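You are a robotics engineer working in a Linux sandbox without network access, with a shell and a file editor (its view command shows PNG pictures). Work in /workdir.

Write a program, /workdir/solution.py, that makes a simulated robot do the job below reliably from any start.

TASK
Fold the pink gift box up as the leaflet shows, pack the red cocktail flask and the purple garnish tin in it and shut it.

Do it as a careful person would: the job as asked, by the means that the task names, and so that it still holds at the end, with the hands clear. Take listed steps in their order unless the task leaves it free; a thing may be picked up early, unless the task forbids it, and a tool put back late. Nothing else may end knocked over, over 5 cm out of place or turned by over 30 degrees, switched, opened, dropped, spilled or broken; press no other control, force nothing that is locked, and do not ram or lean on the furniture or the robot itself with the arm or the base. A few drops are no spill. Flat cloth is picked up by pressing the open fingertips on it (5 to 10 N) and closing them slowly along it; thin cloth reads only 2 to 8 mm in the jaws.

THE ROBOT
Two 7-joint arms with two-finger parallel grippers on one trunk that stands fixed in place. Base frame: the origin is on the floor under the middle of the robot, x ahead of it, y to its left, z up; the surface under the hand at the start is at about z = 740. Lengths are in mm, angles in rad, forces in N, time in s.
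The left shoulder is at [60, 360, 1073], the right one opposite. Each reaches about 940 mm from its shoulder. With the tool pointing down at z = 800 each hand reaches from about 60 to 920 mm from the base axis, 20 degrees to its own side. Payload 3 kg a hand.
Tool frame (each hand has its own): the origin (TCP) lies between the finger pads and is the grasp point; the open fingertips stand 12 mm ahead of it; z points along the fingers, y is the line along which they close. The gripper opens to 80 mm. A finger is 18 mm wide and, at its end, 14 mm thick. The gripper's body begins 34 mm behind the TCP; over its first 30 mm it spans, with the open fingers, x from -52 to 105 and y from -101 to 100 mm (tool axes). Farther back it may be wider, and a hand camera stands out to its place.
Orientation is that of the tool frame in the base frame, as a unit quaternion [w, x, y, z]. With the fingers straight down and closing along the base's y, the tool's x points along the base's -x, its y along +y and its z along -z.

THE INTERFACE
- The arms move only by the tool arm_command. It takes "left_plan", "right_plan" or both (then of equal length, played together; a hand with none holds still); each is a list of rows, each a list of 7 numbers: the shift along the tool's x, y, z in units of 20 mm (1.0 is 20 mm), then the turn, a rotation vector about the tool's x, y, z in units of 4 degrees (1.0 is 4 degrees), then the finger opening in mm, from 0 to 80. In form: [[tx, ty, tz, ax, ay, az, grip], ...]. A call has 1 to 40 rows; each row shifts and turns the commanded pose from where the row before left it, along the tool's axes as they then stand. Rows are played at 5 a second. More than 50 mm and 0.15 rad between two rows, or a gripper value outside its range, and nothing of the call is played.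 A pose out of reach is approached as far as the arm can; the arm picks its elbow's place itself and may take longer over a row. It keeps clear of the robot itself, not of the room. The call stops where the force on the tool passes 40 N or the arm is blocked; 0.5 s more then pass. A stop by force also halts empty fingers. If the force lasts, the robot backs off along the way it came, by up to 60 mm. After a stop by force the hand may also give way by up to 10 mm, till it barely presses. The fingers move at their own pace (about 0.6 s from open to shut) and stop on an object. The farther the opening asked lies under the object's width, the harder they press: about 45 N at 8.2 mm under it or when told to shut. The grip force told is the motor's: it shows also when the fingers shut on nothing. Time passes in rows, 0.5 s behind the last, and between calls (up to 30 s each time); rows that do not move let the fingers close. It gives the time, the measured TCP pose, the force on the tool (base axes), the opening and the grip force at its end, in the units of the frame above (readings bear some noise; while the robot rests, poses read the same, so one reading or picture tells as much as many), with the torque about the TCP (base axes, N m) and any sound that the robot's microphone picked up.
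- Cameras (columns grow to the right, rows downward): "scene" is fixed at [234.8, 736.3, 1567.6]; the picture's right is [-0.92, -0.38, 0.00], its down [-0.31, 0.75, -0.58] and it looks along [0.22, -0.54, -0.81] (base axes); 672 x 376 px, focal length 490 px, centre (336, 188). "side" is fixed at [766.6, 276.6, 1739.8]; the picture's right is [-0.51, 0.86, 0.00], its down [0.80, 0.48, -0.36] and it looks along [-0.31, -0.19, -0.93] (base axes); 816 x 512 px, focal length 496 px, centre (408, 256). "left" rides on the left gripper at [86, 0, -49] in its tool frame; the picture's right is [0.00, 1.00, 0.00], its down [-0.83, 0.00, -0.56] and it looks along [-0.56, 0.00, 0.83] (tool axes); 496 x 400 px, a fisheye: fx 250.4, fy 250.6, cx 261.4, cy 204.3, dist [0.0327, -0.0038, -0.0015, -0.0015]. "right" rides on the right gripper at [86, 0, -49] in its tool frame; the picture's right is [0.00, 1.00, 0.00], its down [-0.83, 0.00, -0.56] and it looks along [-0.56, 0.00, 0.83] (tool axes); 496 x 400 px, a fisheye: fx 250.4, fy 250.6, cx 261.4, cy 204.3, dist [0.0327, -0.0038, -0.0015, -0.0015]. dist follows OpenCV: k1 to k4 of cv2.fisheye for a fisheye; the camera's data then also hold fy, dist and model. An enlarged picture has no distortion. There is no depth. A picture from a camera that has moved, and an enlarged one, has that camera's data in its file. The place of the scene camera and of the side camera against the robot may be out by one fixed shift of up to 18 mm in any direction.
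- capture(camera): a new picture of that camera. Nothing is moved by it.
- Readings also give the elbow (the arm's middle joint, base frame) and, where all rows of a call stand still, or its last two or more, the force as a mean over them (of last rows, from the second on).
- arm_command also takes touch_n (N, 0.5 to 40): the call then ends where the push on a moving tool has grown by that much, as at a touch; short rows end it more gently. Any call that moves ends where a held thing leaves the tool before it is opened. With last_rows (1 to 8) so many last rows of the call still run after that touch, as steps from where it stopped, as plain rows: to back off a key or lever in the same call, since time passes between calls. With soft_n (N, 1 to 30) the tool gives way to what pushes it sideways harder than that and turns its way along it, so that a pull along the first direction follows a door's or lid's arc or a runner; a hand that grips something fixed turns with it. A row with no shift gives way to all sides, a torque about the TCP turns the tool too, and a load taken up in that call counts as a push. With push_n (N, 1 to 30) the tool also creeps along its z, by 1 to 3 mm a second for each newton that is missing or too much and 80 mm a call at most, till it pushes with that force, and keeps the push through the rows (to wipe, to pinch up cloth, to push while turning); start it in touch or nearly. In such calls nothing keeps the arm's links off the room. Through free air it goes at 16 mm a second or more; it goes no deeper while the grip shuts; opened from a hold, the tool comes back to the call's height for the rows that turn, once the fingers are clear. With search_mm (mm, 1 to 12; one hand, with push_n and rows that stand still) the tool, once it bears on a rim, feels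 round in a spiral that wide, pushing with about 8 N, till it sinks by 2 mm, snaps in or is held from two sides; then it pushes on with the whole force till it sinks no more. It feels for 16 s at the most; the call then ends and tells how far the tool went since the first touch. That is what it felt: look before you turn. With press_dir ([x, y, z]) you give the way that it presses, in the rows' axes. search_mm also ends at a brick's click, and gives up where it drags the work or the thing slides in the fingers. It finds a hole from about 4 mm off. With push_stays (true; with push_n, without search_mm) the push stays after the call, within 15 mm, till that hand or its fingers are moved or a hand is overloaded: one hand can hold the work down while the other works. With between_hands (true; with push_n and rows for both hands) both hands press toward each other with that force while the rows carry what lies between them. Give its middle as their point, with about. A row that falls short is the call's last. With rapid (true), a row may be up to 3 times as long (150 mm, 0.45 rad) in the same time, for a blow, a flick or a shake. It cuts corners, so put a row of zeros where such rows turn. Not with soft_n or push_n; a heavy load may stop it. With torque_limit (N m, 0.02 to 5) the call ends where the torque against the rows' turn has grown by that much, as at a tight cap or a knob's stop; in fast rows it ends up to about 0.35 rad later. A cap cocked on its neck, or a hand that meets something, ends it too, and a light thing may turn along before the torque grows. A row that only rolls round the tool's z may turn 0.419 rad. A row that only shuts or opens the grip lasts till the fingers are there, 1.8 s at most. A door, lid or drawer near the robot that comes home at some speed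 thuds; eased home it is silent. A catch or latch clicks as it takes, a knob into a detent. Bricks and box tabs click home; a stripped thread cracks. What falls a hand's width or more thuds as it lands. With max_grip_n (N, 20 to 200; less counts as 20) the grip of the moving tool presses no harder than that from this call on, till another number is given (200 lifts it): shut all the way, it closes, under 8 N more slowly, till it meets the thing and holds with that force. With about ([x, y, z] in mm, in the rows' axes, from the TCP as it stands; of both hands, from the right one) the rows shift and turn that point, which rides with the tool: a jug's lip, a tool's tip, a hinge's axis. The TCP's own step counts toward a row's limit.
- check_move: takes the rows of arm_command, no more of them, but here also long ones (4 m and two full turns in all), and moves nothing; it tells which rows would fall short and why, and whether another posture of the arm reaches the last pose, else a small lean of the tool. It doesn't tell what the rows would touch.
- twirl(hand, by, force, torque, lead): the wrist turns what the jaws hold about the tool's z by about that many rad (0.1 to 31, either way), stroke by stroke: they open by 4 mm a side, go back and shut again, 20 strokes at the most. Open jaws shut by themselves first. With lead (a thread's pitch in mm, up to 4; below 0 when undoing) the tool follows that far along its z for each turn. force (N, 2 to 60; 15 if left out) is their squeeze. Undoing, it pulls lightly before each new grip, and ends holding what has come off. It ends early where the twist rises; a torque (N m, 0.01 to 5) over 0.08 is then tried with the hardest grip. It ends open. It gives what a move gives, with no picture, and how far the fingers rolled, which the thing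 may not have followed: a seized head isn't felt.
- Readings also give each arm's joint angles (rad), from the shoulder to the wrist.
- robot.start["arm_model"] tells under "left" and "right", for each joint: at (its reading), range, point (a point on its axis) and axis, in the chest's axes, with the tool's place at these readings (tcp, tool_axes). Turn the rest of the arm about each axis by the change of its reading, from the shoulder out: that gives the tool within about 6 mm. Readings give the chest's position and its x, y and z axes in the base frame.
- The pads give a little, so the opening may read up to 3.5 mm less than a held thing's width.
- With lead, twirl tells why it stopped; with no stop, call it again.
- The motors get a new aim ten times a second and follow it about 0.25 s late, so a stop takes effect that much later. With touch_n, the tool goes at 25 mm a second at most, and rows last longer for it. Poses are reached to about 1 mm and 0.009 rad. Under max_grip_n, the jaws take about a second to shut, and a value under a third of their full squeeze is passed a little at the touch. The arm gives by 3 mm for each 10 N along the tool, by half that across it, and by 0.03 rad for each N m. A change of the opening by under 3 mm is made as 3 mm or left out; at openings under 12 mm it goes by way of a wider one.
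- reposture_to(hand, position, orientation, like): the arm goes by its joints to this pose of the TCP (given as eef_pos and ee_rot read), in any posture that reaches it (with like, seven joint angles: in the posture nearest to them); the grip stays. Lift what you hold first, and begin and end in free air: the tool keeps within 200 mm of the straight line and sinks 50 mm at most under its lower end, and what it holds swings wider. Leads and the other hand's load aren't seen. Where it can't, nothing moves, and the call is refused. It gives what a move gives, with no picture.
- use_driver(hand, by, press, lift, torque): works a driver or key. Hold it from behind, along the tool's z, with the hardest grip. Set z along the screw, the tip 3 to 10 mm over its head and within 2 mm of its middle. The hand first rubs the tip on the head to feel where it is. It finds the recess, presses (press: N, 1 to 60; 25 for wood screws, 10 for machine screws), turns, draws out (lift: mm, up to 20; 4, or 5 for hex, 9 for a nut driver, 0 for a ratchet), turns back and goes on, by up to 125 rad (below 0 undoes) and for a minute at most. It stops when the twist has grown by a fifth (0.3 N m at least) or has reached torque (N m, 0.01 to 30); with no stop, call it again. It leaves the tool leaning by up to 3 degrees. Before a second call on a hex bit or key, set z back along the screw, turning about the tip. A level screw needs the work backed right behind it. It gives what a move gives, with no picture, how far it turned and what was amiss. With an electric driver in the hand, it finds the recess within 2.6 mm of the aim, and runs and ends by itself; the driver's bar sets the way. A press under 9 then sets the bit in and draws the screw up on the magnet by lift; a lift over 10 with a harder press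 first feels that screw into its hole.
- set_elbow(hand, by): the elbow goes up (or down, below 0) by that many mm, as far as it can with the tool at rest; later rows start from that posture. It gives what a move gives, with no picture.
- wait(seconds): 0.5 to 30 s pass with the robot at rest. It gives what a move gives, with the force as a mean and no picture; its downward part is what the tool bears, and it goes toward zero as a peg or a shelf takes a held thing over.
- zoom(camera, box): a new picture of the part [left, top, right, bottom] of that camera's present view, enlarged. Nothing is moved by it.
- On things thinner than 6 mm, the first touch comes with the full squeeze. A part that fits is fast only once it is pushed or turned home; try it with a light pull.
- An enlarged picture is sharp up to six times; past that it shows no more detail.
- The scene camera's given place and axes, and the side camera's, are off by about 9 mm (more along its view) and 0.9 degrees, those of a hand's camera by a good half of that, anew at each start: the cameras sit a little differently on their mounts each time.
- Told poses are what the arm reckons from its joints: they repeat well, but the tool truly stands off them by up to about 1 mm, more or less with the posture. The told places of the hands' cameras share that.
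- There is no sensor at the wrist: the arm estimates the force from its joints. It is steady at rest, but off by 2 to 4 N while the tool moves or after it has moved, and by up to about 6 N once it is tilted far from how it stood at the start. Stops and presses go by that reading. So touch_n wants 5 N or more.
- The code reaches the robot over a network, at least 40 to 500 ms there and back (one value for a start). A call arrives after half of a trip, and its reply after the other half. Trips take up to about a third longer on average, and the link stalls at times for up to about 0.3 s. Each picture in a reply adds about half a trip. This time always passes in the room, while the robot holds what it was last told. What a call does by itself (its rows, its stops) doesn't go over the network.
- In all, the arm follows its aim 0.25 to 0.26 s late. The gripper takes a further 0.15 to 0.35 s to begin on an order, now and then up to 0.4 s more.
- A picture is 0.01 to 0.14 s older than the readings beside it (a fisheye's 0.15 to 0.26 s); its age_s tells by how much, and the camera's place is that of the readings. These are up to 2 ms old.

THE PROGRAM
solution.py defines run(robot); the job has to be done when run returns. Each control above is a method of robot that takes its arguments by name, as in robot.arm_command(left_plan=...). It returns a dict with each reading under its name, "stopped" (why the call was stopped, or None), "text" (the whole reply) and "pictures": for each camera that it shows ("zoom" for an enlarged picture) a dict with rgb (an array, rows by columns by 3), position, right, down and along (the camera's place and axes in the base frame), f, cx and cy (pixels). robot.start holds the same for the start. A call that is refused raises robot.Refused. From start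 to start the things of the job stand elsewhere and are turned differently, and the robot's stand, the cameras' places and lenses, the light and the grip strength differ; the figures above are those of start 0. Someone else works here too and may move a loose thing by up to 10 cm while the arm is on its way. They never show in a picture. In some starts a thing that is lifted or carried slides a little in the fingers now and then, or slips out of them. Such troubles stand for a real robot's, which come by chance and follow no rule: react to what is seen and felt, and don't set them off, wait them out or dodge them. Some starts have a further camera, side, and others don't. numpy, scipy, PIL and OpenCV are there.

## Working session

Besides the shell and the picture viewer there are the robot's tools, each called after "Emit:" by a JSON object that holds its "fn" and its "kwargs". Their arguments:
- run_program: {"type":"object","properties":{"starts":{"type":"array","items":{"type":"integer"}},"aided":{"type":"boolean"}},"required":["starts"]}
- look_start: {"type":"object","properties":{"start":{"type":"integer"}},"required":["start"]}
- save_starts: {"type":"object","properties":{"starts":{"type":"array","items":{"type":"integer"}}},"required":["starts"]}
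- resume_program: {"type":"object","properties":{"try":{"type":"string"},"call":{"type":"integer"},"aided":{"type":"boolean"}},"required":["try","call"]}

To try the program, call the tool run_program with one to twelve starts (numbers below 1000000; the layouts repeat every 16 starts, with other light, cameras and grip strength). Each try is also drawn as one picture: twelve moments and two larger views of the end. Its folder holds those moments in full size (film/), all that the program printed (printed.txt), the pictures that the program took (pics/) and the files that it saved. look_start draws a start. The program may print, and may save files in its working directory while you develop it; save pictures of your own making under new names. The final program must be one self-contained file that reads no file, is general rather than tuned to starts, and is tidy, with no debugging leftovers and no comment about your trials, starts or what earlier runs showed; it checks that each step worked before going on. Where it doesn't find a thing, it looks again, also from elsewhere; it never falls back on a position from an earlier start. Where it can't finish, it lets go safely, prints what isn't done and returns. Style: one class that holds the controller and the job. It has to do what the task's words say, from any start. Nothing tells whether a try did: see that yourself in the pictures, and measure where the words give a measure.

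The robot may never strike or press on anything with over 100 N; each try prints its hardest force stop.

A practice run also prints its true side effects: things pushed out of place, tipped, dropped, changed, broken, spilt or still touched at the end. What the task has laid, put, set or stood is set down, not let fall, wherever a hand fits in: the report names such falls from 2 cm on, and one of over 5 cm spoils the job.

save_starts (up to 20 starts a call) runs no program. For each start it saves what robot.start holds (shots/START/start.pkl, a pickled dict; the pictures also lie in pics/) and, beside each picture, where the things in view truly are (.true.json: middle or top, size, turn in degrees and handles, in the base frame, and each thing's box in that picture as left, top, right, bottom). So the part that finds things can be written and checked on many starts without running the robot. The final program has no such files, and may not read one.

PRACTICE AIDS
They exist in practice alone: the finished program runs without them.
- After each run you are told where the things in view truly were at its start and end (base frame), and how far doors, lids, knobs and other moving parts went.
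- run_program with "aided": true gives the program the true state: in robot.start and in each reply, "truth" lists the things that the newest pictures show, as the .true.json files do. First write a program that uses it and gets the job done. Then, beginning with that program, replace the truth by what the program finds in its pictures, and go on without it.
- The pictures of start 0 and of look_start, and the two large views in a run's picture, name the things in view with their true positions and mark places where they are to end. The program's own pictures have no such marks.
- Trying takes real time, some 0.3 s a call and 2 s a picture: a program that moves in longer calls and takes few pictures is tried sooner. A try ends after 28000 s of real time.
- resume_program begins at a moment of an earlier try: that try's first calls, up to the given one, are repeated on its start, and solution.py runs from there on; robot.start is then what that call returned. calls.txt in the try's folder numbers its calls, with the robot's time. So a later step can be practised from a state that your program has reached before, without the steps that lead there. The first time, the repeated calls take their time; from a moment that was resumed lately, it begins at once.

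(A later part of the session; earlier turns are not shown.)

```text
truly, parts that move: pink gift box front wall turns from 90 (shut) to 0 (open) degrees: -0 at the start, -0.6 to 90.6 on the way, 89.5 at the end; pink gift box wall top turns from 90 (shut) to 0 (open) degrees: -0 at the start, -0 to 97.8 on the way, 89.7 at the end; pink gift box right front ear turns from 90 (shut) to 0 (open) degrees: -0 at the start, -0 to 134.8 on the way, 89.6 at the end; pink gift box inner wall turns from 90 (shut) to 0 (open) degrees: -0 at the start, -0 to 106.4 on the way, 89.5 at the end; pink gift box right side turns from 90 (shut) to 0 (open) degrees: -0 at the start, -0 to 126.5 on the way, 90.2 at the end; pink gift box lid flap turns from 90 (shut) to 0 (open) degrees: 0 at the start, 0 to 116.9 on the way, 88.3 at the end; pink gift box left front ear turns from 90 (shut) to 0 (open) degrees: -0 at the start, -0 to 139.1 on the way, 89.6 at the end; pink gift box left side turns from 90 (shut) to 0 (open) degrees: -0 at the start, -0 to 133.4 on the way, 89.2 at the end
raise the near side: stopped in row 8 (left hand): the force on the tool passed its limit at 40 N (the readings are from after the stop); the commanded pose is now the measured one
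raise the near side: stopped in row 8 (left hand): the force on the tool passed its limit at 40 N (the readings are from after the stop); the commanded pose is now the measured one
The box is folded, packed and shut.

start 99: the program ran to its end; ended at 981 s after 666 calls; force stops 0; side effects: none; picture: runs/074_start99/film.png
truly, at the start (base frame, mm): pink gift box middle [649.0, 300.0, 741.0], turned 17.0 degrees; red cocktail flask middle [631.0, -22.0, 749.0], turned 77.0 degrees; pink gift box inside top [649.0, 301.0, 743.0], turned 17.0 degrees; purple garnish tin middle [865.0, 46.0, 748.0], turned 150.0 degrees; pink gift box left back ear middle [519.0, 372.0, 741.0], turned to 0.0 degrees (shut 90.0, open 0.0); pink gift box left lid wing middle [497.0, 477.0, 741.0], turned to 0.0 degrees (shut 90.0, open 0.0); pink gift box left side middle [551.0, 269.0, 741.0], turned to -0.0 degrees (shut 90.0, open 0.0); pink gift box back wall middle [617.0, 403.0, 741.0], turned to -0.0 degrees (shut 90.0, open 0.0); pink gift box lid middle [586.0, 501.0, 741.0], turned to 0.0 degrees (shut 90.0, open 0.0); pink gift box lid flap middle [557.0, 595.0, 741.0], turned to 0.0 degrees (shut 90.0, open 0.0); pink gift box left front ear middle [583.0, 166.0, 741.0], turned to -0.0 degrees (shut 90.0, open 0.0); pink gift box right back ear middle [715.0, 433.0, 741.0], turned to 0.0 degrees (shut 90.0, open 0.0); pink gift box right lid wing middle [673.0, 532.0, 741.0], turned to 0.0 degrees (shut 90.0, open 0.0); pink gift box front wall middle [682.0, 196.0, 741.0], turned to -0.0 degrees (shut 90.0, open 0.0); pink gift box right side middle [748.0, 331.0, 741.0], turned to -0.0 degrees (shut 90.0, open 0.0); pink gift box inner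 wall middle [699.0, 140.0, 741.0], turned to -0.0 degrees (shut 90.0, open 0.0)
truly, at the end (base frame, mm): pink gift box middle [554.0, 187.0, 741.0], turned 179.0 degrees; red cocktail flask middle [552.0, 207.0, 752.0], turned 88.0 degrees; pink gift box inside top [554.0, 185.0, 743.0], turned 179.0 degrees; purple garnish tin middle [552.0, 149.0, 751.0], turned 58.0 degrees; pink gift box wall top middle [556.0, 266.0, 795.0], turned to 89.8 degrees (shut 90.0, open 0.0); pink gift box right front ear middle [509.0, 267.0, 768.0], turned to 89.6 degrees (shut 90.0, open 0.0); pink gift box front wall middle [556.0, 269.0, 768.0], turned to 89.5 degrees (shut 90.0, open 0.0); pink gift box inner wall middle [556.0, 262.0, 768.0], turned to 89.5 degrees (shut 90.0, open 0.0); pink gift box lid flap middle [556.0, 257.0, 771.0], turned to 87.0 degrees (shut 90.0, open 0.0); pink gift box left front ear middle [604.0, 264.0, 768.0], turned to 89.6 degrees (shut 90.0, open 0.0); pink gift box right back ear middle [505.0, 110.0, 768.0], turned to 89.5 degrees (shut 90.0, open 0.0); pink gift box back wall middle [552.0, 104.0, 768.0], turned to 87.6 degrees (shut 90.0, open 0.0); pink gift box right side middle [478.0, 189.0, 768.0], turned to 90.1 degrees (shut 90.0, open 0.0); pink gift box right lid wing middle [483.0, 185.0, 773.0], turned to 93.0 degrees (shut 90.0, open 0.0); pink gift box lid middle [554.0, 180.0, 794.0], turned to 92.8 degrees (shut 90.0, open 0.0); pink gift box left back ear middle [600.0, 107.0, 768.0], turned to 89.5 degrees (shut 90.0, open 0.0)
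truly, parts that move: pink gift box left back ear turns from 90 (shut) to 0 (open) degrees: 0 at the start, 0 to 140.1 on the way, 89.5 at the end; pink gift box left lid wing turns from 90 (shut) to 0 (open) degrees: 0 at the start, 0 to 152.8 on the way, 91.1 at the end; pink gift box left side turns from 90 (shut) to 0 (open) degrees: -0 at the start, -0 to 126.8 on the way, 89.4 at the end; pink gift box back wall turns from 90 (shut) to 0 (open) degrees: -0 at the start, -2.2 to 90.5 on the way, 87.6 at the end; pink gift box lid turns from 90 (shut) to 0 (open) degrees: 0 at the start, -1 to 92.8 on the way, 92.8 at the end; pink gift box lid flap turns from 90 (shut) to 0 (open) degrees: 0 at the start, 0 to 116.9 on the way, 87 at the end; pink gift box left front ear turns from 90 (shut) to 0 (open) degrees: -0 at the start, -0 to 140.1 on the way, 89.6 at the end; pink gift box right back ear turns from 90 (shut) to 0 (open) degrees: 0 at the start, 0 to 139.2 on the way, 89.5 at the end
The box is folded, packed and shut.

start 100: the program ran to its end; ended at 1018 s after 556 calls; force stops 0; side effects: none; picture: runs/074_start100/film.png
truly, at the start (base frame, mm): pink gift box middle [671.0, 89.0, 741.0], turned -160.0 degrees; red cocktail flask middle [585.0, -340.0, 749.0], turned -5.0 degrees; pink gift box inside top [671.0, 87.0, 743.0], turned -160.0 degrees; purple garnish tin middle [791.0, -290.0, 748.0], turned 149.0 degrees; pink gift box right front ear middle [536.0, 153.0, 741.0], turned to -0.0 degrees (shut 90.0, open 0.0); pink gift box right side middle [574.0, 53.0, 741.0], turned to -0.0 degrees (shut 90.0, open 0.0); pink gift box front wall middle [633.0, 190.0, 741.0], turned to -0.0 degrees (shut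 90.0, open 0.0); pink gift box wall top middle [622.0, 218.0, 741.0], turned to -0.0 degrees (shut 90.0, open 0.0); pink gift box inner wall middle [612.0, 246.0, 741.0], turned to -0.0 degrees (shut 90.0, open 0.0); pink gift box right lid wing middle [659.0, -145.0, 741.0], turned to 0.0 degrees (shut 90.0, open 0.0); pink gift box right back ear middle [612.0, -48.0, 741.0], turned to 0.0 degrees (shut 90.0, open 0.0); pink gift box left front ear middle [729.0, 225.0, 741.0], turned to -0.0 degrees (shut 90.0, open 0.0); pink gift box back wall middle [708.0, -13.0, 741.0], turned to -0.0 degrees (shut 90.0, open 0.0); pink gift box left side middle [767.0, 125.0, 741.0], turned to -0.0 degrees (shut 90.0, open 0.0); pink gift box lid flap middle [779.0, -201.0, 741.0], turned to 0.0 degrees (shut 90.0, open 0.0); pink gift box lid middle [744.0, -109.0, 741.0], turned to 0.0 degrees (shut 90.0, open 0.0)
truly, at the end (base frame, mm): pink gift box middle [604.0, 178.0, 741.0], turned -177.0 degrees; purple garnish tin middle [606.0, 139.0, 751.0], turned 62.0 degrees; red oak chip tin middle [595.0, 620.0, 763.0], turned -90.0 degrees; pink gift box wall top middle [600.0, 257.0, 795.0], turned to 90.2 degrees (shut 90.0, open 0.0); pink gift box right front ear middle [553.0, 254.0, 768.0], turned to 89.6 degrees (shut 90.0, open 0.0); oak smoker top middle [592.0, 713.0, 759.0], turned -90.0 degrees; pink gift box front wall middle [600.0, 260.0, 768.0], turned to 89.5 degrees (shut 90.0, open 0.0); pink gift box lid flap middle [601.0, 248.0, 775.0], turned to 88.0 degrees (shut 90.0, open 0.0); blue almond dish middle [700.0, 615.0, 754.0], turned -90.0 degrees; pink gift box inner wall middle [600.0, 253.0, 768.0], turned to 89.0 degrees (shut 90.0, open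 0.0); pink gift box right back ear middle [560.0, 98.0, 768.0], turned to 89.5 degrees (shut 90.0, open 0.0); pink gift box left front ear middle [648.0, 259.0, 768.0], turned to 89.6 degrees (shut 90.0, open 0.0); pink gift box back wall middle [608.0, 96.0, 768.0], turned to 87.6 degrees (shut 90.0, open 0.0); small whisky glass middle [700.0, 697.0, 780.0], turned -90.0 degrees; pink gift box right lid wing middle [533.0, 171.0, 775.0], turned to 91.9 degrees (shut 90.0, open 0.0); pink gift box right side middle [527.0, 175.0, 768.0], turned to 89.6 degrees (shut 90.0, open 0.0)
truly, parts that move: pink gift box right front ear turns from 90 (shut) to 0 (open) degrees: -0 at the start, -0 to 139.3 on the way, 89.6 at the end; pink gift box right side turns from 90 (shut) to 0 (open) degrees: -0 at the start, -0 to 127 on the way, 89.6 at the end; pink gift box front wall turns from 90 (shut) to 0 (open) degrees: -0 at the start, -1.3 to 90.6 on the way, 89.5 at the end; pink gift box wall top turns from 90 (shut) to 0 (open) degrees: -0 at the start, -0.2 to 98 on the way, 90.2 at the end; pink gift box inner wall turns from 90 (shut) to 0 (open) degrees: -0 at the start, -0.1 to 110.8 on the way, 89 at the end; pink gift box right lid wing turns from 90 (shut) to 0 (open) degrees: 0 at the start, -0.1 to 153.8 on the way, 91.9 at the end; pink gift box right back ear turns from 90 (shut) to 0 (open) degrees: 0 at the start, 0 to 135 on the way, 89.5 at the end; pink gift box left front ear turns from 90 (shut) to 0 (open) degrees: -0 at the start, -0 to 141.3 on the way, 89.6 at the end
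pack the flask: stopped in row 1 (right hand): the held thing left the tool; the commanded pose is now the measured one
The box is folded, packed and shut.

start 101: the program ran to its end; ended at 985 s after 568 calls; force stops 0; side effects: none; picture: runs/074_start101/film.png
truly, at the start (base frame, mm): pink gift box middle [588.0, 75.0, 741.0], turned 172.0 degrees; red cocktail flask middle [637.0, -339.0, 749.0], turned 161.0 degrees; pink gift box inside top [588.0, 73.0, 743.0], turned 172.0 degrees; purple garnish tin middle [532.0, -333.0, 748.0], turned -108.0 degrees; pink gift box right side middle [486.0, 90.0, 741.0], turned to -0.0 degrees (shut 90.0, open 0.0); pink gift box right back ear middle [471.0, -16.0, 741.0], turned to 0.0 degrees (shut 90.0, open 0.0); pink gift box lid flap middle [543.0, -231.0, 741.0], turned to 0.0 degrees (shut 90.0, open 0.0); pink gift box back wall middle [573.0, -32.0, 741.0], turned to -0.0 degrees (shut 90.0, open 0.0); pink gift box right front ear middle [502.0, 196.0, 741.0], turned to -0.0 degrees (shut 90.0, open 0.0); pink gift box right lid wing middle [466.0, -124.0, 741.0], turned to 0.0 degrees (shut 90.0, open 0.0); pink gift box front wall middle [604.0, 182.0, 741.0], turned to -0.0 degrees (shut 90.0, open 0.0); pink gift box lid middle [558.0, -134.0, 741.0], turned to 0.0 degrees (shut 90.0, open 0.0); pink gift box left side middle [690.0, 60.0, 741.0], turned to -0.0 degrees (shut 90.0, open 0.0); pink gift box left back ear middle [675.0, -46.0, 741.0], turned to 0.0 degrees (shut 90.0, open 0.0); pink gift box wall top middle [608.0, 212.0, 741.0], turned to -0.0 degrees (shut 90.0, open 0.0); pink gift box inner wall middle [613.0, 241.0, 741.0], turned to -0.0 degrees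 (shut 90.0, open 0.0)
truly, at the end (base frame, mm): pink gift box middle [539.0, 195.0, 741.0], turned 179.0 degrees; red cocktail flask middle [539.0, 214.0, 752.0], turned 88.0 degrees; pink gift box inside top [539.0, 193.0, 743.0], turned 179.0 degrees; purple garnish tin middle [536.0, 153.0, 751.0], turned 161.0 degrees; red oak chip tin middle [545.0, 620.0, 763.0], turned -90.0 degrees; pink gift box wall top middle [541.0, 273.0, 795.0], turned to 90.4 degrees (shut 90.0, open 0.0); pink gift box right front ear middle [494.0, 274.0, 768.0], turned to 89.6 degrees (shut 90.0, open 0.0); pink gift box front wall middle [541.0, 276.0, 768.0], turned to 89.5 degrees (shut 90.0, open 0.0); blue almond dish middle [650.0, 615.0, 754.0], turned -90.0 degrees; pink gift box inner wall middle [541.0, 269.0, 768.0], turned to 88.8 degrees (shut 90.0, open 0.0); pink gift box lid flap middle [541.0, 265.0, 772.0], turned to 87.5 degrees (shut 90.0, open 0.0); pink gift box left front ear middle [589.0, 272.0, 768.0], turned to 89.6 degrees (shut 90.0, open 0.0); small whisky glass middle [650.0, 697.0, 780.0], turned -90.0 degrees; pink gift box right back ear middle [490.0, 117.0, 768.0], turned to 89.5 degrees (shut 90.0, open 0.0); pink gift box back wall middle [537.0, 112.0, 768.0], turned to 88.0 degrees (shut 90.0, open 0.0); pink gift box right lid wing middle [467.0, 193.0, 774.0], turned to 90.1 degrees (shut 90.0, open 0.0)
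truly, parts that move: pink gift box right side turns from 90 (shut) to 0 (open) degrees: -0 at the start, -0 to 126.6 on the way, 89.9 at the end; pink gift box right back ear turns from 90 (shut) to 0 (open) degrees: 0 at the start, 0 to 140.1 on the way, 89.5 at the end; pink gift box lid flap turns from 90 (shut) to 0 (open) degrees: 0 at the start, 0 to 122.3 on the way, 87.5 at the end; pink gift box back wall turns from 90 (shut) to 0 (open) degrees: -0 at the start, -2.3 to 90.5 on the way, 88 at the end; pink gift box right front ear turns from 90 (shut) to 0 (open) degrees: -0 at the start, -0 to 140.9 on the way, 89.6 at the end; pink gift box right lid wing turns from 90 (shut) to 0 (open) degrees: 0 at the start, -1.4 to 151.8 on the way, 90.1 at the end; pink gift box front wall turns from 90 (shut) to 0 (open) degrees: -0 at the start, -2.5 to 90.6 on the way, 89.5 at the end; pink gift box lid turns from 90 (shut) to 0 (open) degrees: 0 at the start, -1 to 92.3 on the way, 92.3 at the end
The box is folded, packed and shut.

start 102: the program ran to its end; ended at 1216 s after 641 calls; force stops 0; side effects: none; picture: runs/074_start102/film.png
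truly, at the start (base frame, mm): pink gift box middle [531.0, 234.0, 741.0], turned 163.0 degrees; red cocktail flask middle [584.0, -161.0, 749.0], turned 16.0 degrees; pink gift box inside top [531.0, 232.0, 743.0], turned 163.0 degrees; purple garnish tin middle [465.0, -154.0, 748.0], turned -42.0 degrees; pink gift box right side middle [433.0, 264.0, 741.0], turned to -0.0 degrees (shut 90.0, open 0.0); pink gift box right front ear middle [464.0, 367.0, 741.0], turned to -0.0 degrees (shut 90.0, open 0.0); pink gift box front wall middle [563.0, 337.0, 741.0], turned to -0.0 degrees (shut 90.0, open 0.0); pink gift box wall top middle [572.0, 366.0, 741.0], turned to -0.0 degrees (shut 90.0, open 0.0); pink gift box inner wall middle [581.0, 394.0, 741.0], turned to -0.0 degrees (shut 90.0, open 0.0); pink gift box right back ear middle [401.0, 161.0, 741.0], turned to 0.0 degrees (shut 90.0, open 0.0); pink gift box back wall middle [499.0, 130.0, 741.0], turned to -0.0 degrees (shut 90.0, open 0.0); pink gift box left side middle [630.0, 203.0, 741.0], turned to -0.0 degrees (shut 90.0, open 0.0); pink gift box left front ear middle [661.0, 306.0, 741.0], turned to -0.0 degrees (shut 90.0, open 0.0); pink gift box lid flap middle [440.0, -62.0, 741.0], turned to 0.0 degrees (shut 90.0, open 0.0); pink gift box left lid wing middle [556.0, 1.0, 741.0], turned to 0.0 degrees (shut 90.0, open 0.0); pink gift box left back ear middle [598.0, 100.0, 741.0], turned to 0.0 degrees (shut 90.0, open 0.0)
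truly, at the end (base frame, mm): pink gift box middle [507.0, 180.0, 741.0], turned 179.0 degrees; red cocktail flask middle [506.0, 199.0, 752.0], turned -91.0 degrees; pink gift box inside top [507.0, 178.0, 743.0], turned 179.0 degrees; purple garnish tin middle [505.0, 140.0, 751.0], turned -133.0 degrees; pink gift box wall top middle [509.0, 258.0, 795.0], turned to 90.4 degrees (shut 90.0, open 0.0); pink gift box right front ear middle [462.0, 259.0, 768.0], turned to 89.6 degrees (shut 90.0, open 0.0); pink gift box front wall middle [509.0, 261.0, 768.0], turned to 89.5 degrees (shut 90.0, open 0.0); pink gift box lid flap middle [509.0, 250.0, 776.0], turned to 88.2 degrees (shut 90.0, open 0.0); pink gift box inner wall middle [509.0, 254.0, 768.0], turned to 88.8 degrees (shut 90.0, open 0.0); pink gift box left front ear middle [556.0, 257.0, 768.0], turned to 89.6 degrees (shut 90.0, open 0.0); pink gift box right back ear middle [458.0, 102.0, 768.0], turned to 89.5 degrees (shut 90.0, open 0.0); pink gift box back wall middle [505.0, 97.0, 768.0], turned to 87.5 degrees (shut 90.0, open 0.0); red oak chip tin middle [495.0, 770.0, 763.0], turned -90.0 degrees; pink gift box left back ear middle [553.0, 100.0, 768.0], turned to 89.4 degrees (shut 90.0, open 0.0); pink gift box lid middle [507.0, 172.0, 796.0], turned to 91.3 degrees (shut 90.0, open 0.0); pink gift box right lid wing middle [436.0, 178.0, 776.0], turned to 91.7 degrees (shut 90.0, open 0.0)
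truly, parts that move: pink gift box right side turns from 90 (shut) to 0 (open) degrees: -0 at the start, -0 to 127 on the way, 90 at the end; pink gift box right front ear turns from 90 (shut) to 0 (open) degrees: -0 at the start, -0 to 136.9 on the way, 89.6 at the end; pink gift box front wall turns from 90 (shut) to 0 (open) degrees: -0 at the start, -1.8 to 90.6 on the way, 89.5 at the end; pink gift box wall top turns from 90 (shut) to 0 (open) degrees: -0 at the start, -0.3 to 98.1 on the way, 90.4 at the end; pink gift box inner wall turns from 90 (shut) to 0 (open) degrees: -0 at the start, -0.2 to 109.8 on the way, 88.8 at the end; pink gift box right back ear turns from 90 (shut) to 0 (open) degrees: 0 at the start, 0 to 136.2 on the way, 89.5 at the end; pink gift box back wall turns from 90 (shut) to 0 (open) degrees: -0 at the start, -2.2 to 90.5 on the way, 87.5 at the end; pink gift box left side turns from 90 (shut) to 0 (open) degrees: -0 at the start, -0 to 133.4 on the way, 89.2 at the end
The box is folded, packed and shut.

start 103: the program ran to its end; ended at 1008 s after 575 calls; force stops 0; side effects: none; picture: runs/074_start103/film.png
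truly, at the start (base frame, mm): pink gift box middle [638.0, 234.0, 741.0], turned 161.0 degrees; red cocktail flask middle [784.0, -68.0, 749.0], turned -30.0 degrees; pink gift box inside top [638.0, 232.0, 743.0], turned 161.0 degrees; purple garnish tin middle [594.0, -173.0, 748.0], turned -81.0 degrees; pink gift box right front ear middle [575.0, 368.0, 741.0], turned to -0.0 degrees (shut 90.0, open 0.0); pink gift box right side middle [540.0, 266.0, 741.0], turned to -0.0 degrees (shut 90.0, open 0.0); pink gift box right back ear middle [506.0, 164.0, 741.0], turned to 0.0 degrees (shut 90.0, open 0.0); pink gift box front wall middle [673.0, 336.0, 741.0], turned to -0.0 degrees (shut 90.0, open 0.0); pink gift box wall top middle [682.0, 365.0, 741.0], turned to -0.0 degrees (shut 90.0, open 0.0); pink gift box inner wall middle [691.0, 393.0, 741.0], turned to -0.0 degrees (shut 90.0, open 0.0); pink gift box lid flap middle [540.0, -60.0, 741.0], turned to 0.0 degrees (shut 90.0, open 0.0); pink gift box back wall middle [604.0, 131.0, 741.0], turned to -0.0 degrees (shut 90.0, open 0.0); pink gift box left lid wing middle [657.0, 1.0, 741.0], turned to 0.0 degrees (shut 90.0, open 0.0); pink gift box left front ear middle [770.0, 303.0, 741.0], turned to -0.0 degrees (shut 90.0, open 0.0); pink gift box right lid wing middle [482.0, 59.0, 741.0], turned to 0.0 degrees (shut 90.0, open 0.0); pink gift box left side middle [736.0, 201.0, 741.0], turned to -0.0 degrees (shut 90.0, open 0.0)
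truly, at the end (base frame, mm): pink gift box middle [596.0, 168.0, 741.0], turned -178.0 degrees; red cocktail flask middle [592.0, 187.0, 752.0], turned -88.0 degrees; purple garnish tin middle [594.0, 127.0, 751.0], turned -170.0 degrees; pink gift box wall top middle [593.0, 247.0, 794.0], turned to 90.9 degrees (shut 90.0, open 0.0); pink gift box right front ear middle [546.0, 245.0, 768.0], turned to 89.6 degrees (shut 90.0, open 0.0); pink gift box right back ear middle [551.0, 88.0, 768.0], turned to 89.5 degrees (shut 90.0, open 0.0); pink gift box front wall middle [593.0, 250.0, 768.0], turned to 89.5 degrees (shut 90.0, open 0.0); pink gift box inner wall middle [593.0, 243.0, 768.0], turned to 88.3 degrees (shut 90.0, open 0.0); pink gift box lid flap middle [593.0, 239.0, 772.0], turned to 87.2 degrees (shut 90.0, open 0.0); pink gift box back wall middle [598.0, 86.0, 768.0], turned to 87.6 degrees (shut 90.0, open 0.0); pink gift box left front ear middle [640.0, 248.0, 768.0], turned to 89.6 degrees (shut 90.0, open 0.0); pink gift box left back ear middle [645.0, 91.0, 768.0], turned to 89.4 degrees (shut 90.0, open 0.0); pink gift box right lid wing middle [524.0, 162.0, 774.0], turned to 90.3 degrees (shut 90.0, open 0.0); pink gift box right side middle [519.0, 166.0, 768.0], turned to 89.9 degrees (shut 90.0, open 0.0); pink gift box lid middle [596.0, 161.0, 794.0], turned to 92.5 degrees (shut 90.0, open 0.0); red oak chip tin middle [595.0, 820.0, 763.0], turned -90.0 degrees
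truly, parts that move: pink gift box right front ear turns from 90 (shut) to 0 (open) degrees: -0 at the start, -0 to 139.9 on the way, 89.6 at the end; pink gift box right side turns from 90 (shut) to 0 (open) degrees: -0 at the start, -0 to 126.9 on the way, 89.9 at the end; pink gift box right back ear turns from 90 (shut) to 0 (open) degrees: 0 at the start, 0 to 139.3 on the way, 89.5 at the end; pink gift box front wall turns from 90 (shut) to 0 (open) degrees: -0 at the start, -1.3 to 90.5 on the way, 89.5 at the end; pink gift box wall top turns from 90 (shut) to 0 (open) degrees: -0 at the start, -0.1 to 98 on the way, 90.9 at the end; pink gift box inner wall turns from 90 (shut) to 0 (open) degrees: -0 at the start, -0 to 108.8 on the way, 88.3 at the end; pink gift box lid flap turns from 90 (shut) to 0 (open) degrees: 0 at the start, 0 to 116.1 on the way, 87.2 at the end; pink gift box back wall turns from 90 (shut) to 0 (open) degrees: -0 at the start, -2.2 to 90.5 on the way, 87.6 at the end
The box is folded, packed and shut.

start 104: the program ran to its end; ended at 1093 s after 663 calls; force stops 0; side effects: none; picture: runs/074_start104/film.png
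truly, at the start (base frame, mm): pink gift box middle [571.0, 160.0, 741.0], turned -150.0 degrees; red cocktail flask middle [535.0, -191.0, 749.0], turned -138.0 degrees; pink gift box inside top [572.0, 158.0, 743.0], turned -150.0 degrees; purple garnish tin middle [853.0, -189.0, 748.0], turned 52.0 degrees; pink gift box left front ear middle [606.0, 305.0, 741.0], turned to -0.0 degrees (shut 90.0, open 0.0); pink gift box front wall middle [516.0, 253.0, 741.0], turned to -0.0 degrees (shut 90.0, open 0.0); pink gift box left side middle [660.0, 212.0, 741.0], turned to -0.0 degrees (shut 90.0, open 0.0); pink gift box wall top middle [501.0, 279.0, 741.0], turned to -0.0 degrees (shut 90.0, open 0.0); pink gift box inner wall middle [486.0, 305.0, 741.0], turned to -0.0 degrees (shut 90.0, open 0.0); leaflet middle [824.0, 422.0, 873.0], turned -82.0 degrees; pink gift box right lid wing middle [599.0, -72.0, 741.0], turned to 0.0 degrees (shut 90.0, open 0.0); pink gift box right front ear middle [428.0, 201.0, 741.0], turned to -0.0 degrees (shut 90.0, open 0.0); pink gift box left back ear middle [714.0, 119.0, 741.0], turned to 0.0 degrees (shut 90.0, open 0.0); pink gift box right side middle [482.0, 108.0, 741.0], turned to -0.0 degrees (shut 90.0, open 0.0); pink gift box back wall middle [625.0, 66.0, 741.0], turned to -0.0 degrees (shut 90.0, open 0.0); pink gift box lid flap middle [727.0, -107.0, 741.0], turned to 0.0 degrees (shut 90.0, open 0.0)
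truly, at the end (base frame, mm): pink gift box middle [505.0, 184.0, 741.0], turned -176.0 degrees; red cocktail flask middle [501.0, 202.0, 752.0], turned -88.0 degrees; pink gift box inside top [505.0, 182.0, 743.0], turned -176.0 degrees; purple garnish tin middle [506.0, 142.0, 751.0], turned -35.0 degrees; pink gift box wall top middle [500.0, 262.0, 795.0], turned to 89.7 degrees (shut 90.0, open 0.0); pink gift box front wall middle [500.0, 266.0, 768.0], turned to 89.5 degrees (shut 90.0, open 0.0); pink gift box right front ear middle [453.0, 259.0, 768.0], turned to 89.6 degrees (shut 90.0, open 0.0); pink gift box lid flap middle [500.0, 254.0, 774.0], turned to 87.7 degrees (shut 90.0, open 0.0); pink gift box inner wall middle [500.0, 259.0, 768.0], turned to 89.6 degrees (shut 90.0, open 0.0); pink gift box left front ear middle [547.0, 265.0, 768.0], turned to 89.6 degrees (shut 90.0, open 0.0); pink gift box right back ear middle [462.0, 103.0, 768.0], turned to 89.5 degrees (shut 90.0, open 0.0); red oak chip tin middle [495.0, 770.0, 763.0], turned -90.0 degrees; pink gift box back wall middle [510.0, 101.0, 768.0], turned to 87.6 degrees (shut 90.0, open 0.0); pink gift box left back ear middle [557.0, 109.0, 768.0], turned to 89.4 degrees (shut 90.0, open 0.0); pink gift box lid middle [505.0, 177.0, 795.0], turned to 91.9 degrees (shut 90.0, open 0.0); blue almond dish middle [600.0, 765.0, 754.0], turned -90.0 degrees
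truly, parts that move: pink gift box left front ear turns from 90 (shut) to 0 (open) degrees: -0 at the start, -0 to 142.2 on the way, 89.6 at the end; pink gift box front wall turns from 90 (shut) to 0 (open) degrees: -0 at the start, -1.4 to 90.5 on the way, 89.5 at the end; pink gift box left side turns from 90 (shut) to 0 (open) degrees: -0 at the start, -0 to 133.1 on the way, 89.2 at the end; pink gift box wall top turns from 90 (shut) to 0 (open) degrees: -0 at the start, -0.2 to 98.2 on the way, 89.7 at the end; pink gift box inner wall turns from 90 (shut) to 0 (open) degrees: -0 at the start, -0.1 to 102 on the way, 89.6 at the end; pink gift box right lid wing turns from 90 (shut) to 0 (open) degrees: 0 at the start, -0.2 to 154.3 on the way, 91.7 at the end; pink gift box right front ear turns from 90 (shut) to 0 (open) degrees: -0 at the start, -0 to 138.4 on the way, 89.6 at the end; pink gift box left back ear turns from 90 (shut) to 0 (open) degrees: 0 at the start, -0.6 to 139.8 on the way, 89.4 at the end
pack the flask: stopped in row 2 (right hand): the held thing left the tool; the commanded pose is now the measured one
The box is folded, packed and shut.

start 105: the program ran to its end; ended at 910 s after 561 calls; force stops 0; side effects: none; picture: runs/074_start105/film.png
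truly, at the start (base frame, mm): pink gift box middle [596.0, 134.0, 741.0], turned 168.0 degrees; red cocktail flask middle [683.0, -238.0, 749.0], turned 111.0 degrees; pink gift box inside top [596.0, 132.0, 743.0], turned 168.0 degrees; purple garnish tin middle [574.0, -295.0, 748.0], turned -170.0 degrees; pink gift box lid flap middle [530.0, -168.0, 741.0], turned to 0.0 degrees (shut 90.0, open 0.0); pink gift box left lid wing middle [641.0, -95.0, 741.0], turned to 0.0 degrees (shut 90.0, open 0.0); pink gift box right front ear middle [518.0, 261.0, 741.0], turned to -0.0 degrees (shut 90.0, open 0.0); pink gift box front wall middle [619.0, 240.0, 741.0], turned to -0.0 degrees (shut 90.0, open 0.0); pink gift box right side middle [495.0, 156.0, 741.0], turned to -0.0 degrees (shut 90.0, open 0.0); pink gift box wall top middle [625.0, 269.0, 741.0], turned to -0.0 degrees (shut 90.0, open 0.0); pink gift box lid middle [551.0, -72.0, 741.0], turned to -0.0 degrees (shut 90.0, open 0.0); pink gift box inner wall middle [632.0, 298.0, 741.0], turned to -0.0 degrees (shut 90.0, open 0.0); pink gift box left front ear middle [719.0, 217.0, 741.0], turned to -0.0 degrees (shut 90.0, open 0.0); pink gift box left side middle [697.0, 112.0, 741.0], turned to -0.0 degrees (shut 90.0, open 0.0); pink gift box right back ear middle [472.0, 51.0, 741.0], turned to 0.0 degrees (shut 90.0, open 0.0); pink gift box back wall middle [573.0, 28.0, 741.0], turned to -0.0 degrees (shut 90.0, open 0.0)
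truly, at the end (base frame, mm): pink gift box middle [549.0, 191.0, 741.0], turned 179.0 degrees; red cocktail flask middle [548.0, 212.0, 752.0], turned 88.0 degrees; pink gift box inside top [549.0, 190.0, 743.0], turned 179.0 degrees; purple garnish tin middle [545.0, 153.0, 751.0], turned 92.0 degrees; red oak chip tin middle [545.0, 670.0, 763.0], turned -90.0 degrees; pink gift box wall top middle [551.0, 270.0, 795.0], turned to 89.7 degrees (shut 90.0, open 0.0); pink gift box front wall middle [551.0, 273.0, 768.0], turned to 89.5 degrees (shut 90.0, open 0.0); pink gift box inner wall middle [550.0, 266.0, 768.0], turned to 89.6 degrees (shut 90.0, open 0.0); pink gift box lid flap middle [550.0, 262.0, 772.0], turned to 87.2 degrees (shut 90.0, open 0.0); blue almond dish middle [650.0, 665.0, 754.0], turned -90.0 degrees; pink gift box left front ear middle [598.0, 269.0, 768.0], turned to 89.6 degrees (shut 90.0, open 0.0); pink gift box right back ear middle [500.0, 114.0, 768.0], turned to 89.5 degrees (shut 90.0, open 0.0); pink gift box back wall middle [547.0, 109.0, 768.0], turned to 87.6 degrees (shut 90.0, open 0.0); pink gift box right lid wing middle [477.0, 189.0, 774.0], turned to 89.6 degrees (shut 90.0, open 0.0); pink gift box right side middle [472.0, 193.0, 768.0], turned to 89.9 degrees (shut 90.0, open 0.0); pink gift box lid middle [549.0, 184.0, 794.0], turned to 92.6 degrees (shut 90.0, open 0.0)
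truly, parts that move: pink gift box lid flap turns from 90 (shut) to 0 (open) degrees: 0 at the start, 0 to 116.7 on the way, 87.2 at the end; pink gift box left lid wing turns from 90 (shut) to 0 (open) degrees: 0 at the start, 0 to 155.6 on the way, 93.1 at the end; pink gift box right front ear turns from 90 (shut) to 0 (open) degrees: -0 at the start, -0 to 137.7 on the way, 89.6 at the end; pink gift box front wall turns from 90 (shut) to 0 (open) degrees: -0 at the start, -0.5 to 90.5 on the way, 89.5 at the end; pink gift box right side turns from 90 (shut) to 0 (open) degrees: -0 at the start, -0 to 127 on the way, 89.9 at the end; pink gift box wall top turns from 90 (shut) to 0 (open) degrees: -0 at the start, -0 to 97.6 on the way, 89.7 at the end; pink gift box lid turns from 90 (shut) to 0 (open) degrees: -0 at the start, -1.1 to 92.6 on the way, 92.6 at the end; pink gift box inner wall turns from 90 (shut) to 0 (open) degrees: -0 at the start, -0 to 109.8 on the way, 89.6 at the end
The box is folded, packed and shut.

start 106: the program ran to its end; ended at 1015 s after 555 calls; force stops 0; side effects: none; picture: runs/074_start106/film.png
truly, at the start (base frame, mm): pink gift box middle [651.0, 149.0, 741.0], turned -165.0 degrees; red cocktail flask middle [637.0, -246.0, 749.0], turned -106.0 degrees; pink gift box inside top [651.0, 147.0, 743.0], turned -165.0 degrees; purple garnish tin middle [806.0, -267.0, 748.0], turned 112.0 degrees; pink gift box right front ear middle [524.0, 226.0, 741.0], turned to -0.0 degrees (shut 90.0, open 0.0); pink gift box right side middle [551.0, 122.0, 741.0], turned to -0.0 degrees (shut 90.0, open 0.0); pink gift box right lid wing middle [617.0, -82.0, 741.0], turned to 0.0 degrees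 (shut 90.0, open 0.0); pink gift box front wall middle [623.0, 253.0, 741.0], turned to -0.0 degrees (shut 90.0, open 0.0); pink gift box wall top middle [615.0, 282.0, 741.0], turned to -0.0 degrees (shut 90.0, open 0.0); pink gift box inner wall middle [607.0, 311.0, 741.0], turned to -0.0 degrees (shut 90.0, open 0.0); pink gift box lid flap middle [731.0, -150.0, 741.0], turned to 0.0 degrees (shut 90.0, open 0.0); pink gift box right back ear middle [579.0, 18.0, 741.0], turned to 0.0 degrees (shut 90.0, open 0.0); pink gift box lid middle [706.0, -55.0, 741.0], turned to 0.0 degrees (shut 90.0, open 0.0); pink gift box back wall middle [679.0, 44.0, 741.0], turned to -0.0 degrees (shut 90.0, open 0.0); pink gift box left front ear middle [723.0, 279.0, 741.0], turned to -0.0 degrees (shut 90.0, open 0.0); pink gift box left side middle [751.0, 176.0, 741.0], turned to -0.0 degrees (shut 90.0, open 0.0)
truly, at the end (base frame, mm): pink gift box middle [554.0, 199.0, 741.0], turned -179.0 degrees; red cocktail flask middle [549.0, 218.0, 752.0], turned -89.0 degrees; pink gift box inside top [554.0, 197.0, 743.0], turned -179.0 degrees; purple garnish tin middle [554.0, 161.0, 751.0], turned 23.0 degrees; pink gift box wall top middle [553.0, 277.0, 795.0], turned to 89.9 degrees (shut 90.0, open 0.0); pink gift box front wall middle [553.0, 280.0, 768.0], turned to 89.5 degrees (shut 90.0, open 0.0); red oak chip tin middle [545.0, 720.0, 763.0], turned -90.0 degrees; pink gift box lid flap middle [553.0, 269.0, 774.0], turned to 88.9 degrees (shut 90.0, open 0.0); pink gift box inner wall middle [553.0, 273.0, 768.0], turned to 89.3 degrees (shut 90.0, open 0.0); pink gift box left front ear middle [600.0, 278.0, 768.0], turned to 89.6 degrees (shut 90.0,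 open 0.0); pink gift box right back ear middle [509.0, 119.0, 768.0], turned to 89.5 degrees (shut 90.0, open 0.0); pink gift box right lid wing middle [483.0, 194.0, 775.0], turned to 91.7 degrees (shut 90.0, open 0.0); pink gift box lid middle [554.0, 192.0, 795.0], turned to 91.0 degrees (shut 90.0, open 0.0); pink gift box right side middle [478.0, 197.0, 768.0], turned to 89.8 degrees (shut 90.0, open 0.0); blue almond dish middle [650.0, 715.0, 754.0], turned -90.0 degrees; pink gift box back wall middle [556.0, 116.0, 768.0], turned to 88.5 degrees (shut 90.0, open 0.0)
truly, parts that move: pink gift box right front ear turns from 90 (shut) to 0 (open) degrees: -0 at the start, -0 to 136.6 on the way, 89.6 at the end; pink gift box right side turns from 90 (shut) to 0 (open) degrees: -0 at the start, -0 to 126.2 on the way, 89.8 at the end; pink gift box right lid wing turns from 90 (shut) to 0 (open) degrees: 0 at the start, -0.3 to 153.4 on the way, 91.7 at the end; pink gift box front wall turns from 90 (shut) to 0 (open) degrees: -0 at the start, -1 to 90.5 on the way, 89.5 at the end; pink gift box wall top turns from 90 (shut) to 0 (open) degrees: -0 at the start, -0.1 to 98 on the way, 89.9 at the end; pink gift box inner wall turns from 90 (shut) to 0 (open) degrees: -0 at the start, -0.1 to 104.3 on the way, 89.3 at the end; pink gift box lid flap turns from 90 (shut) to 0 (open) degrees: 0 at the start, 0 to 116.1 on the way, 88.9 at the end; pink gift box right back ear turns from 90 (shut) to 0 (open) degrees: 0 at the start, 0 to 138.7 on the way, 89.5 at the end
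pack the flask: stopped in row 1 (right hand): the held thing left the tool; the commanded pose is now the measured one
The box is folded, packed and shut.

start 107: the program ran to its end; ended at 1135 s after 670 calls; force stops 0; side effects: none; picture: runs/074_start107/film.png
truly, at the start (base frame, mm): pink gift box middle [550.0, 108.0, 741.0], turned -167.0 degrees; red cocktail flask middle [515.0, -356.0, 749.0], turned -43.0 degrees; pink gift box inside top [551.0, 107.0, 743.0], turned -167.0 degrees; purple garnish tin middle [734.0, -229.0, 748.0], turned 35.0 degrees; pink gift box front wall middle [526.0, 214.0, 741.0], turned to -0.0 degrees (shut 90.0, open 0.0); pink gift box wall top middle [519.0, 243.0, 741.0], turned to -0.0 degrees (shut 90.0, open 0.0); pink gift box left front ear middle [626.0, 237.0, 741.0], turned to -0.0 degrees (shut 90.0, open 0.0); pink gift box inner wall middle [512.0, 272.0, 741.0], turned to -0.0 degrees (shut 90.0, open 0.0); pink gift box left side middle [651.0, 132.0, 741.0], turned to -0.0 degrees (shut 90.0, open 0.0); pink gift box right front ear middle [425.0, 189.0, 741.0], turned to -0.0 degrees (shut 90.0, open 0.0); pink gift box right side middle [450.0, 85.0, 741.0], turned to -0.0 degrees (shut 90.0, open 0.0); pink gift box back wall middle [575.0, 3.0, 741.0], turned to -0.0 degrees (shut 90.0, open 0.0); pink gift box left back ear middle [675.0, 27.0, 741.0], turned to 0.0 degrees (shut 90.0, open 0.0); pink gift box right back ear middle [475.0, -20.0, 741.0], turned to 0.0 degrees (shut 90.0, open 0.0); pink gift box right lid wing middle [510.0, -122.0, 741.0], turned to 0.0 degrees (shut 90.0, open 0.0); pink gift box lid flap middle [621.0, -193.0, 741.0], turned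 to 0.0 degrees (shut 90.0, open 0.0)
truly, at the end (base frame, mm): pink gift box middle [500.0, 174.0, 741.0], turned 178.0 degrees; red cocktail flask middle [498.0, 194.0, 752.0], turned -92.0 degrees; pink gift box inside top [499.0, 172.0, 743.0], turned 178.0 degrees; purple garnish tin middle [496.0, 135.0, 751.0], turned 92.0 degrees; red oak chip tin middle [495.0, 620.0, 763.0], turned -90.0 degrees; blue almond dish middle [600.0, 615.0, 754.0], turned -90.0 degrees; pink gift box wall top middle [502.0, 252.0, 794.0], turned to 90.7 degrees (shut 90.0, open 0.0); oak smoker top middle [492.0, 713.0, 759.0], turned -90.0 degrees; pink gift box right front ear middle [455.0, 254.0, 768.0], turned to 89.6 degrees (shut 90.0, open 0.0); small whisky glass middle [600.0, 697.0, 780.0], turned -90.0 degrees; pink gift box front wall middle [502.0, 256.0, 768.0], turned to 89.5 degrees (shut 90.0, open 0.0); pink gift box lid flap middle [502.0, 244.0, 773.0], turned to 87.8 degrees (shut 90.0, open 0.0); pink gift box inner wall middle [502.0, 248.0, 768.0], turned to 88.5 degrees (shut 90.0, open 0.0); pink gift box left front ear middle [550.0, 251.0, 768.0], turned to 89.6 degrees (shut 90.0, open 0.0); pink gift box right back ear middle [450.0, 97.0, 768.0], turned to 89.5 degrees (shut 90.0, open 0.0); pink gift box back wall middle [497.0, 91.0, 768.0], turned to 87.8 degrees (shut 90.0, open 0.0)
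truly, parts that move: pink gift box front wall turns from 90 (shut) to 0 (open) degrees: -0 at the start, -1.3 to 90.5 on the way, 89.5 at the end; pink gift box wall top turns from 90 (shut) to 0 (open) degrees: -0 at the start, -0.1 to 97.9 on the way, 90.7 at the end; pink gift box left front ear turns from 90 (shut) to 0 (open) degrees: -0 at the start, -0 to 139.7 on the way, 89.6 at the end; pink gift box inner wall turns from 90 (shut) to 0 (open) degrees: -0 at the start, -0 to 102.5 on the way, 88.5 at the end; pink gift box left side turns from 90 (shut) to 0 (open) degrees: -0 at the start, -0 to 133.2 on the way, 89.2 at the end; pink gift box right front ear turns from 90 (shut) to 0 (open) degrees: -0 at the start, -0 to 140.1 on the way, 89.6 at the end; pink gift box right side turns from 90 (shut) to 0 (open) degrees: -0 at the start, -0 to 126.5 on the way, 89.9 at the end; pink gift box back wall turns from 90 (shut) to 0 (open) degrees: -0 at the start, -2.2 to 90.5 on the way, 87.8 at the end
raise the near side: not done yet
pack the tin: stopped in row 17 (right hand): the held thing left the tool; the commanded pose is now the measured one
The box is folded, packed and shut.
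```

```bash
cd /workdir
cmp solution.py keep/solution_074.py && echo same
```

```text
same
```

View /workdir/runs/074_start98/film.png

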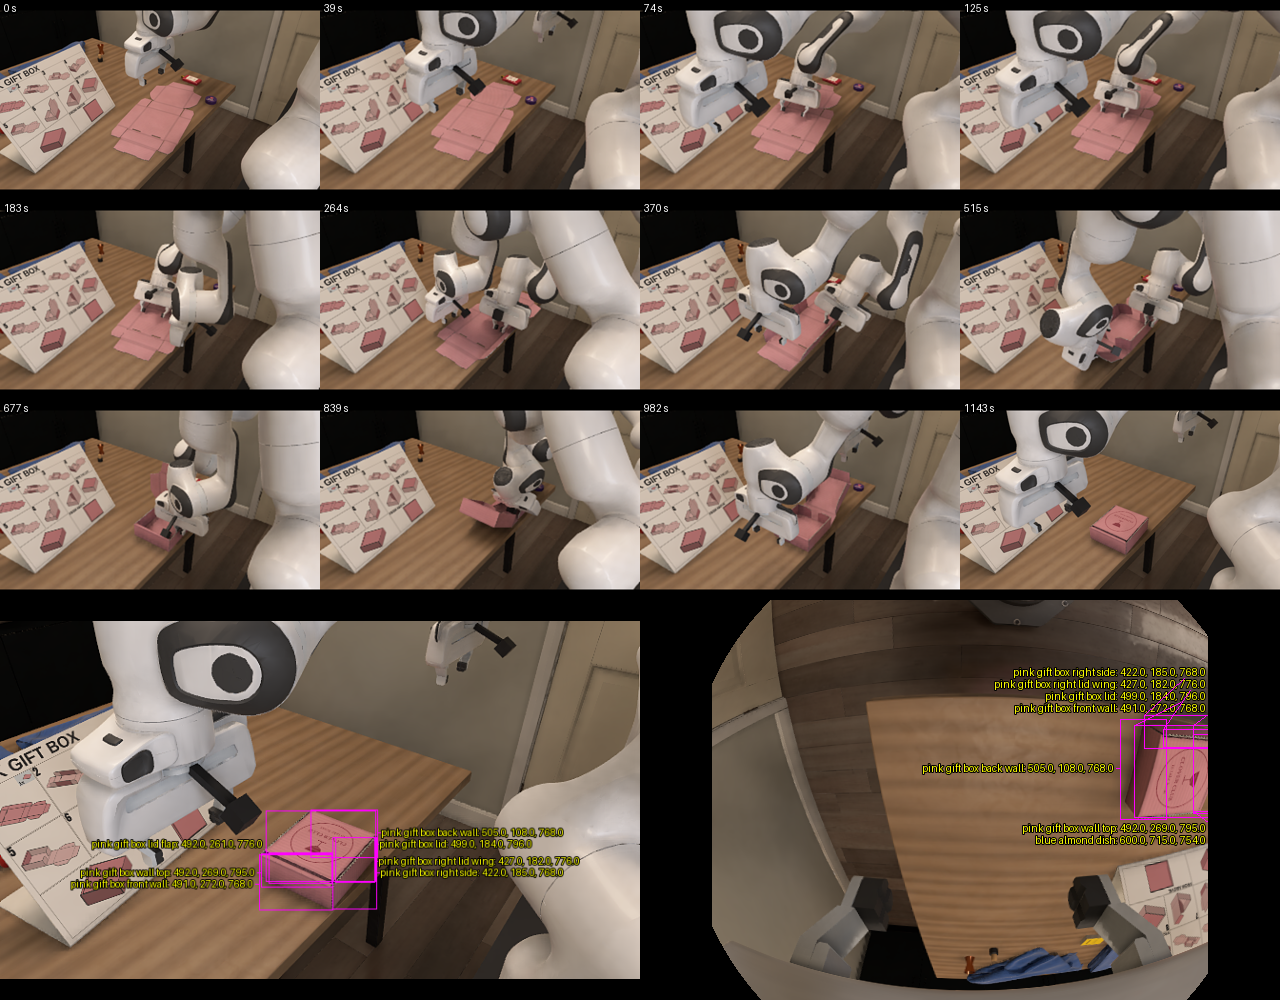

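```bash
cd /workdir && sed -n 133,247p src/d_hold.py
```

```text
    # ------------------------------------------------------------ folding

    def fold(self, hand, name, crease, out, along, azimuth, length, opening, top, seconds, spread=None):
        """Fold a panel of the held card up to the top angle and keep it there for some seconds.

        The crease is given by a point, the way out from it and the way along it.
        With spread, the fingers open wide and move that far back along the panel.
        """
        crease, out, along = (self.axes @ [*vector, 0.0] for vector in (crease, out, along))
        level = self.tool((0, 0, 0), azimuth)[1]
        half = (opening + PAD_THICK) / 2
        corner = np.array([-PAD_HALF * np.sign(level[:, 0] @ out), half * np.sign(level[:, 1] @ along), TIP])

        def finger(which, distance, height, roll=0.0, lead=0.0):
            """Pose with a fingertip that far out; roll lifts finger 1, and lead puts it ahead."""
            axes = rot(np.cross(out, along), lead) @ rot(np.cross(along, UP), roll) @ level
            tip = self.at(0, 0, height) + crease + out * distance + along * half * which
            return tip - axes @ (corner * [1, which, 1]), axes

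        def bent(angle):
            share = 0.0 if spread is None else ramp(angle, 55, 95)
            wider = (80 - opening) * share
            if angle >= 90:
                distance, height = (length - 10) * unit(angle) + CARD_HALF * unit(angle - 90) + [0, CREASE_Z]
            else:
                distance = length * unit(angle)[0] + CARD_HALF
                height = np.interp(angle, (49, 90), (0.62 * length, length - 10 + CREASE_Z))
            place, axes = finger(-1, distance, height)
            return place - along * ((spread or 0) * share + wider / 2), axes, opening + wider

        angle = self.state[name]
        if angle < 20:
            self.prise(hand, finger, length, opening)
        else:
            distance, height = length * unit(angle)
            self.travel(hand, finger(-1, max(distance, 0) + 8, min(0.57 * length, height - 10)), opening)
        first = max(56, min(angle, top))
        self.move(hand, [bent(a) for a in np.linspace(first, top, int((top - first) / 6) + 2)], step=10, rest=1)
        self.dwell(seconds)
        place, axes, _ = bent(min(top, 90))
        place = place + out * (8 + length * max(0, unit(0.52 * top)[0]))
        self.move(hand, [bent(a) for a in np.arange(top, 95, -15)] + [(place, axes), (place + UP * 60, axes)], step=14)
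        self.state[name] = 0.56 * top

    def prise(self, hand, finger, length, opening):
        """Lift the edge of a flat panel by friction with one finger and slip the other under it."""
        bite, lift, lead = 5.5 + self.tries, 7.0, 3.0
        outside = length + 5
        self.travel(hand, finger(1, outside, 6, -1, lead), opening)
        self.move(hand, [finger(1, outside, z, -1, lead) for z in (6, -2.5)], step=1.3)
        floor = self.tip_height(hand)
        if floor < -1.3:        # the panel juts out over the table's edge
            x, y, _ = self.aim[hand][0]
            floor = -1.0 if max(self.edge - x, self.table_end - y) > 28 else 0.5 + 0.4 * self.tries
        self.move(hand, [finger(1, r, floor + 0.3, -1, lead) for r in np.linspace(outside, length - bite, 12)])
        roll = np.degrees(np.arcsin((lift - 1) / (opening + PAD_THICK)))
        inner = np.sqrt(length ** 2 - lift ** 2) - bite
        way = [finger(1, length - bite, floor + lift / 2, (roll - 1) / 2, lead),
               finger(1, inner, floor + lift, roll, lead), finger(1, inner, floor + lift, roll),
               finger(-1, inner, floor + 1.5, roll, -lead)]
        for angle in range(17, 50, 8):
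            cos, sin = unit(angle)
            fade = (49 - angle) / 40
            way.append(finger(-1, (length - bite) * cos, min(0.62 * length, length * sin - lift + 1),
                              roll * fade, -lead * fade))
        self.move(hand, way)

    def first_holds(self):
        """Ways to hold the flat blank that leave its near side to the other hand, the best first."""
        for hold_u, hold_v, lean, work_u in ((-45, -25, -35, 30), (-30, -52, -35, 20), (-60, -25, -45, 20)):
            for holder, sign in (('right', 1), ('left', -1)):
                hold = (hold_u * sign, hold_v), 90 - 90 * sign, lean * sign
                over, down = (self.on_tips((*hold[0], z), *hold[1:]) for z in (120, -5))
                work = [self.tool((work_u * sign, v, z), 90) for v, z in ((150, 130), (143, 0), (115, 28), (88, 38))]
                if self.feasible((holder, next(self.routes(holder, over, 80)) + [down]), (OTHER[holder], work)):
                    yield holder, hold, work_u * sign, sign

    def raise_near_side(self):
        self.release()
        self.park()
        choice = next(self.first_holds(), None)
        if not choice:
            raise RuntimeError('the blank is out of reach')
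        holder, hold, u, sign = choice
        self.press(holder, *hold, 80)
        self.look(OTHER[holder])
        self.fold(OTHER[holder], self.side(1), (u, SIDE_V), (0, 1), (sign, 0), 90, WALL, 60, 84, 4)
        self.look(OTHER[holder], self.side(1))

    def raise_far_side(self):
        self.release()
        self.square_up()
        self.look('left')
        self.press('right', (-40, 50), 180, -20, 16)
        self.observe('left')
        self.fold('left', self.side(-1), (38, -SIDE_V), (0, -1), (-1, 0), 90, WALL, 40, 85, 2)
        self.look('left', self.side(-1))

    def set_sides(self):
        """Bend both side walls far inward, so that they stay nearly upright."""
        self.release()
        self.square_up()
        self.look('left')
        tilt = self.pinch_side('right', -40, 180)
        self.swing_side('right', -40, 180, tilt, 127)
        self.dwell(8)
        self.swing_side('right', -40, 180, 127, 78)
        self.release()
        self.clamp('right')
        self.observe('left', self.side(-1))
        self.fold('left', self.side(-1), (45, -SIDE_V), (0, -1), (1, 0), 90, WALL, 0, 135, 8)
        self.look('left', self.side(-1))
        self.release()
        self.look('right', self.side(1))
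```

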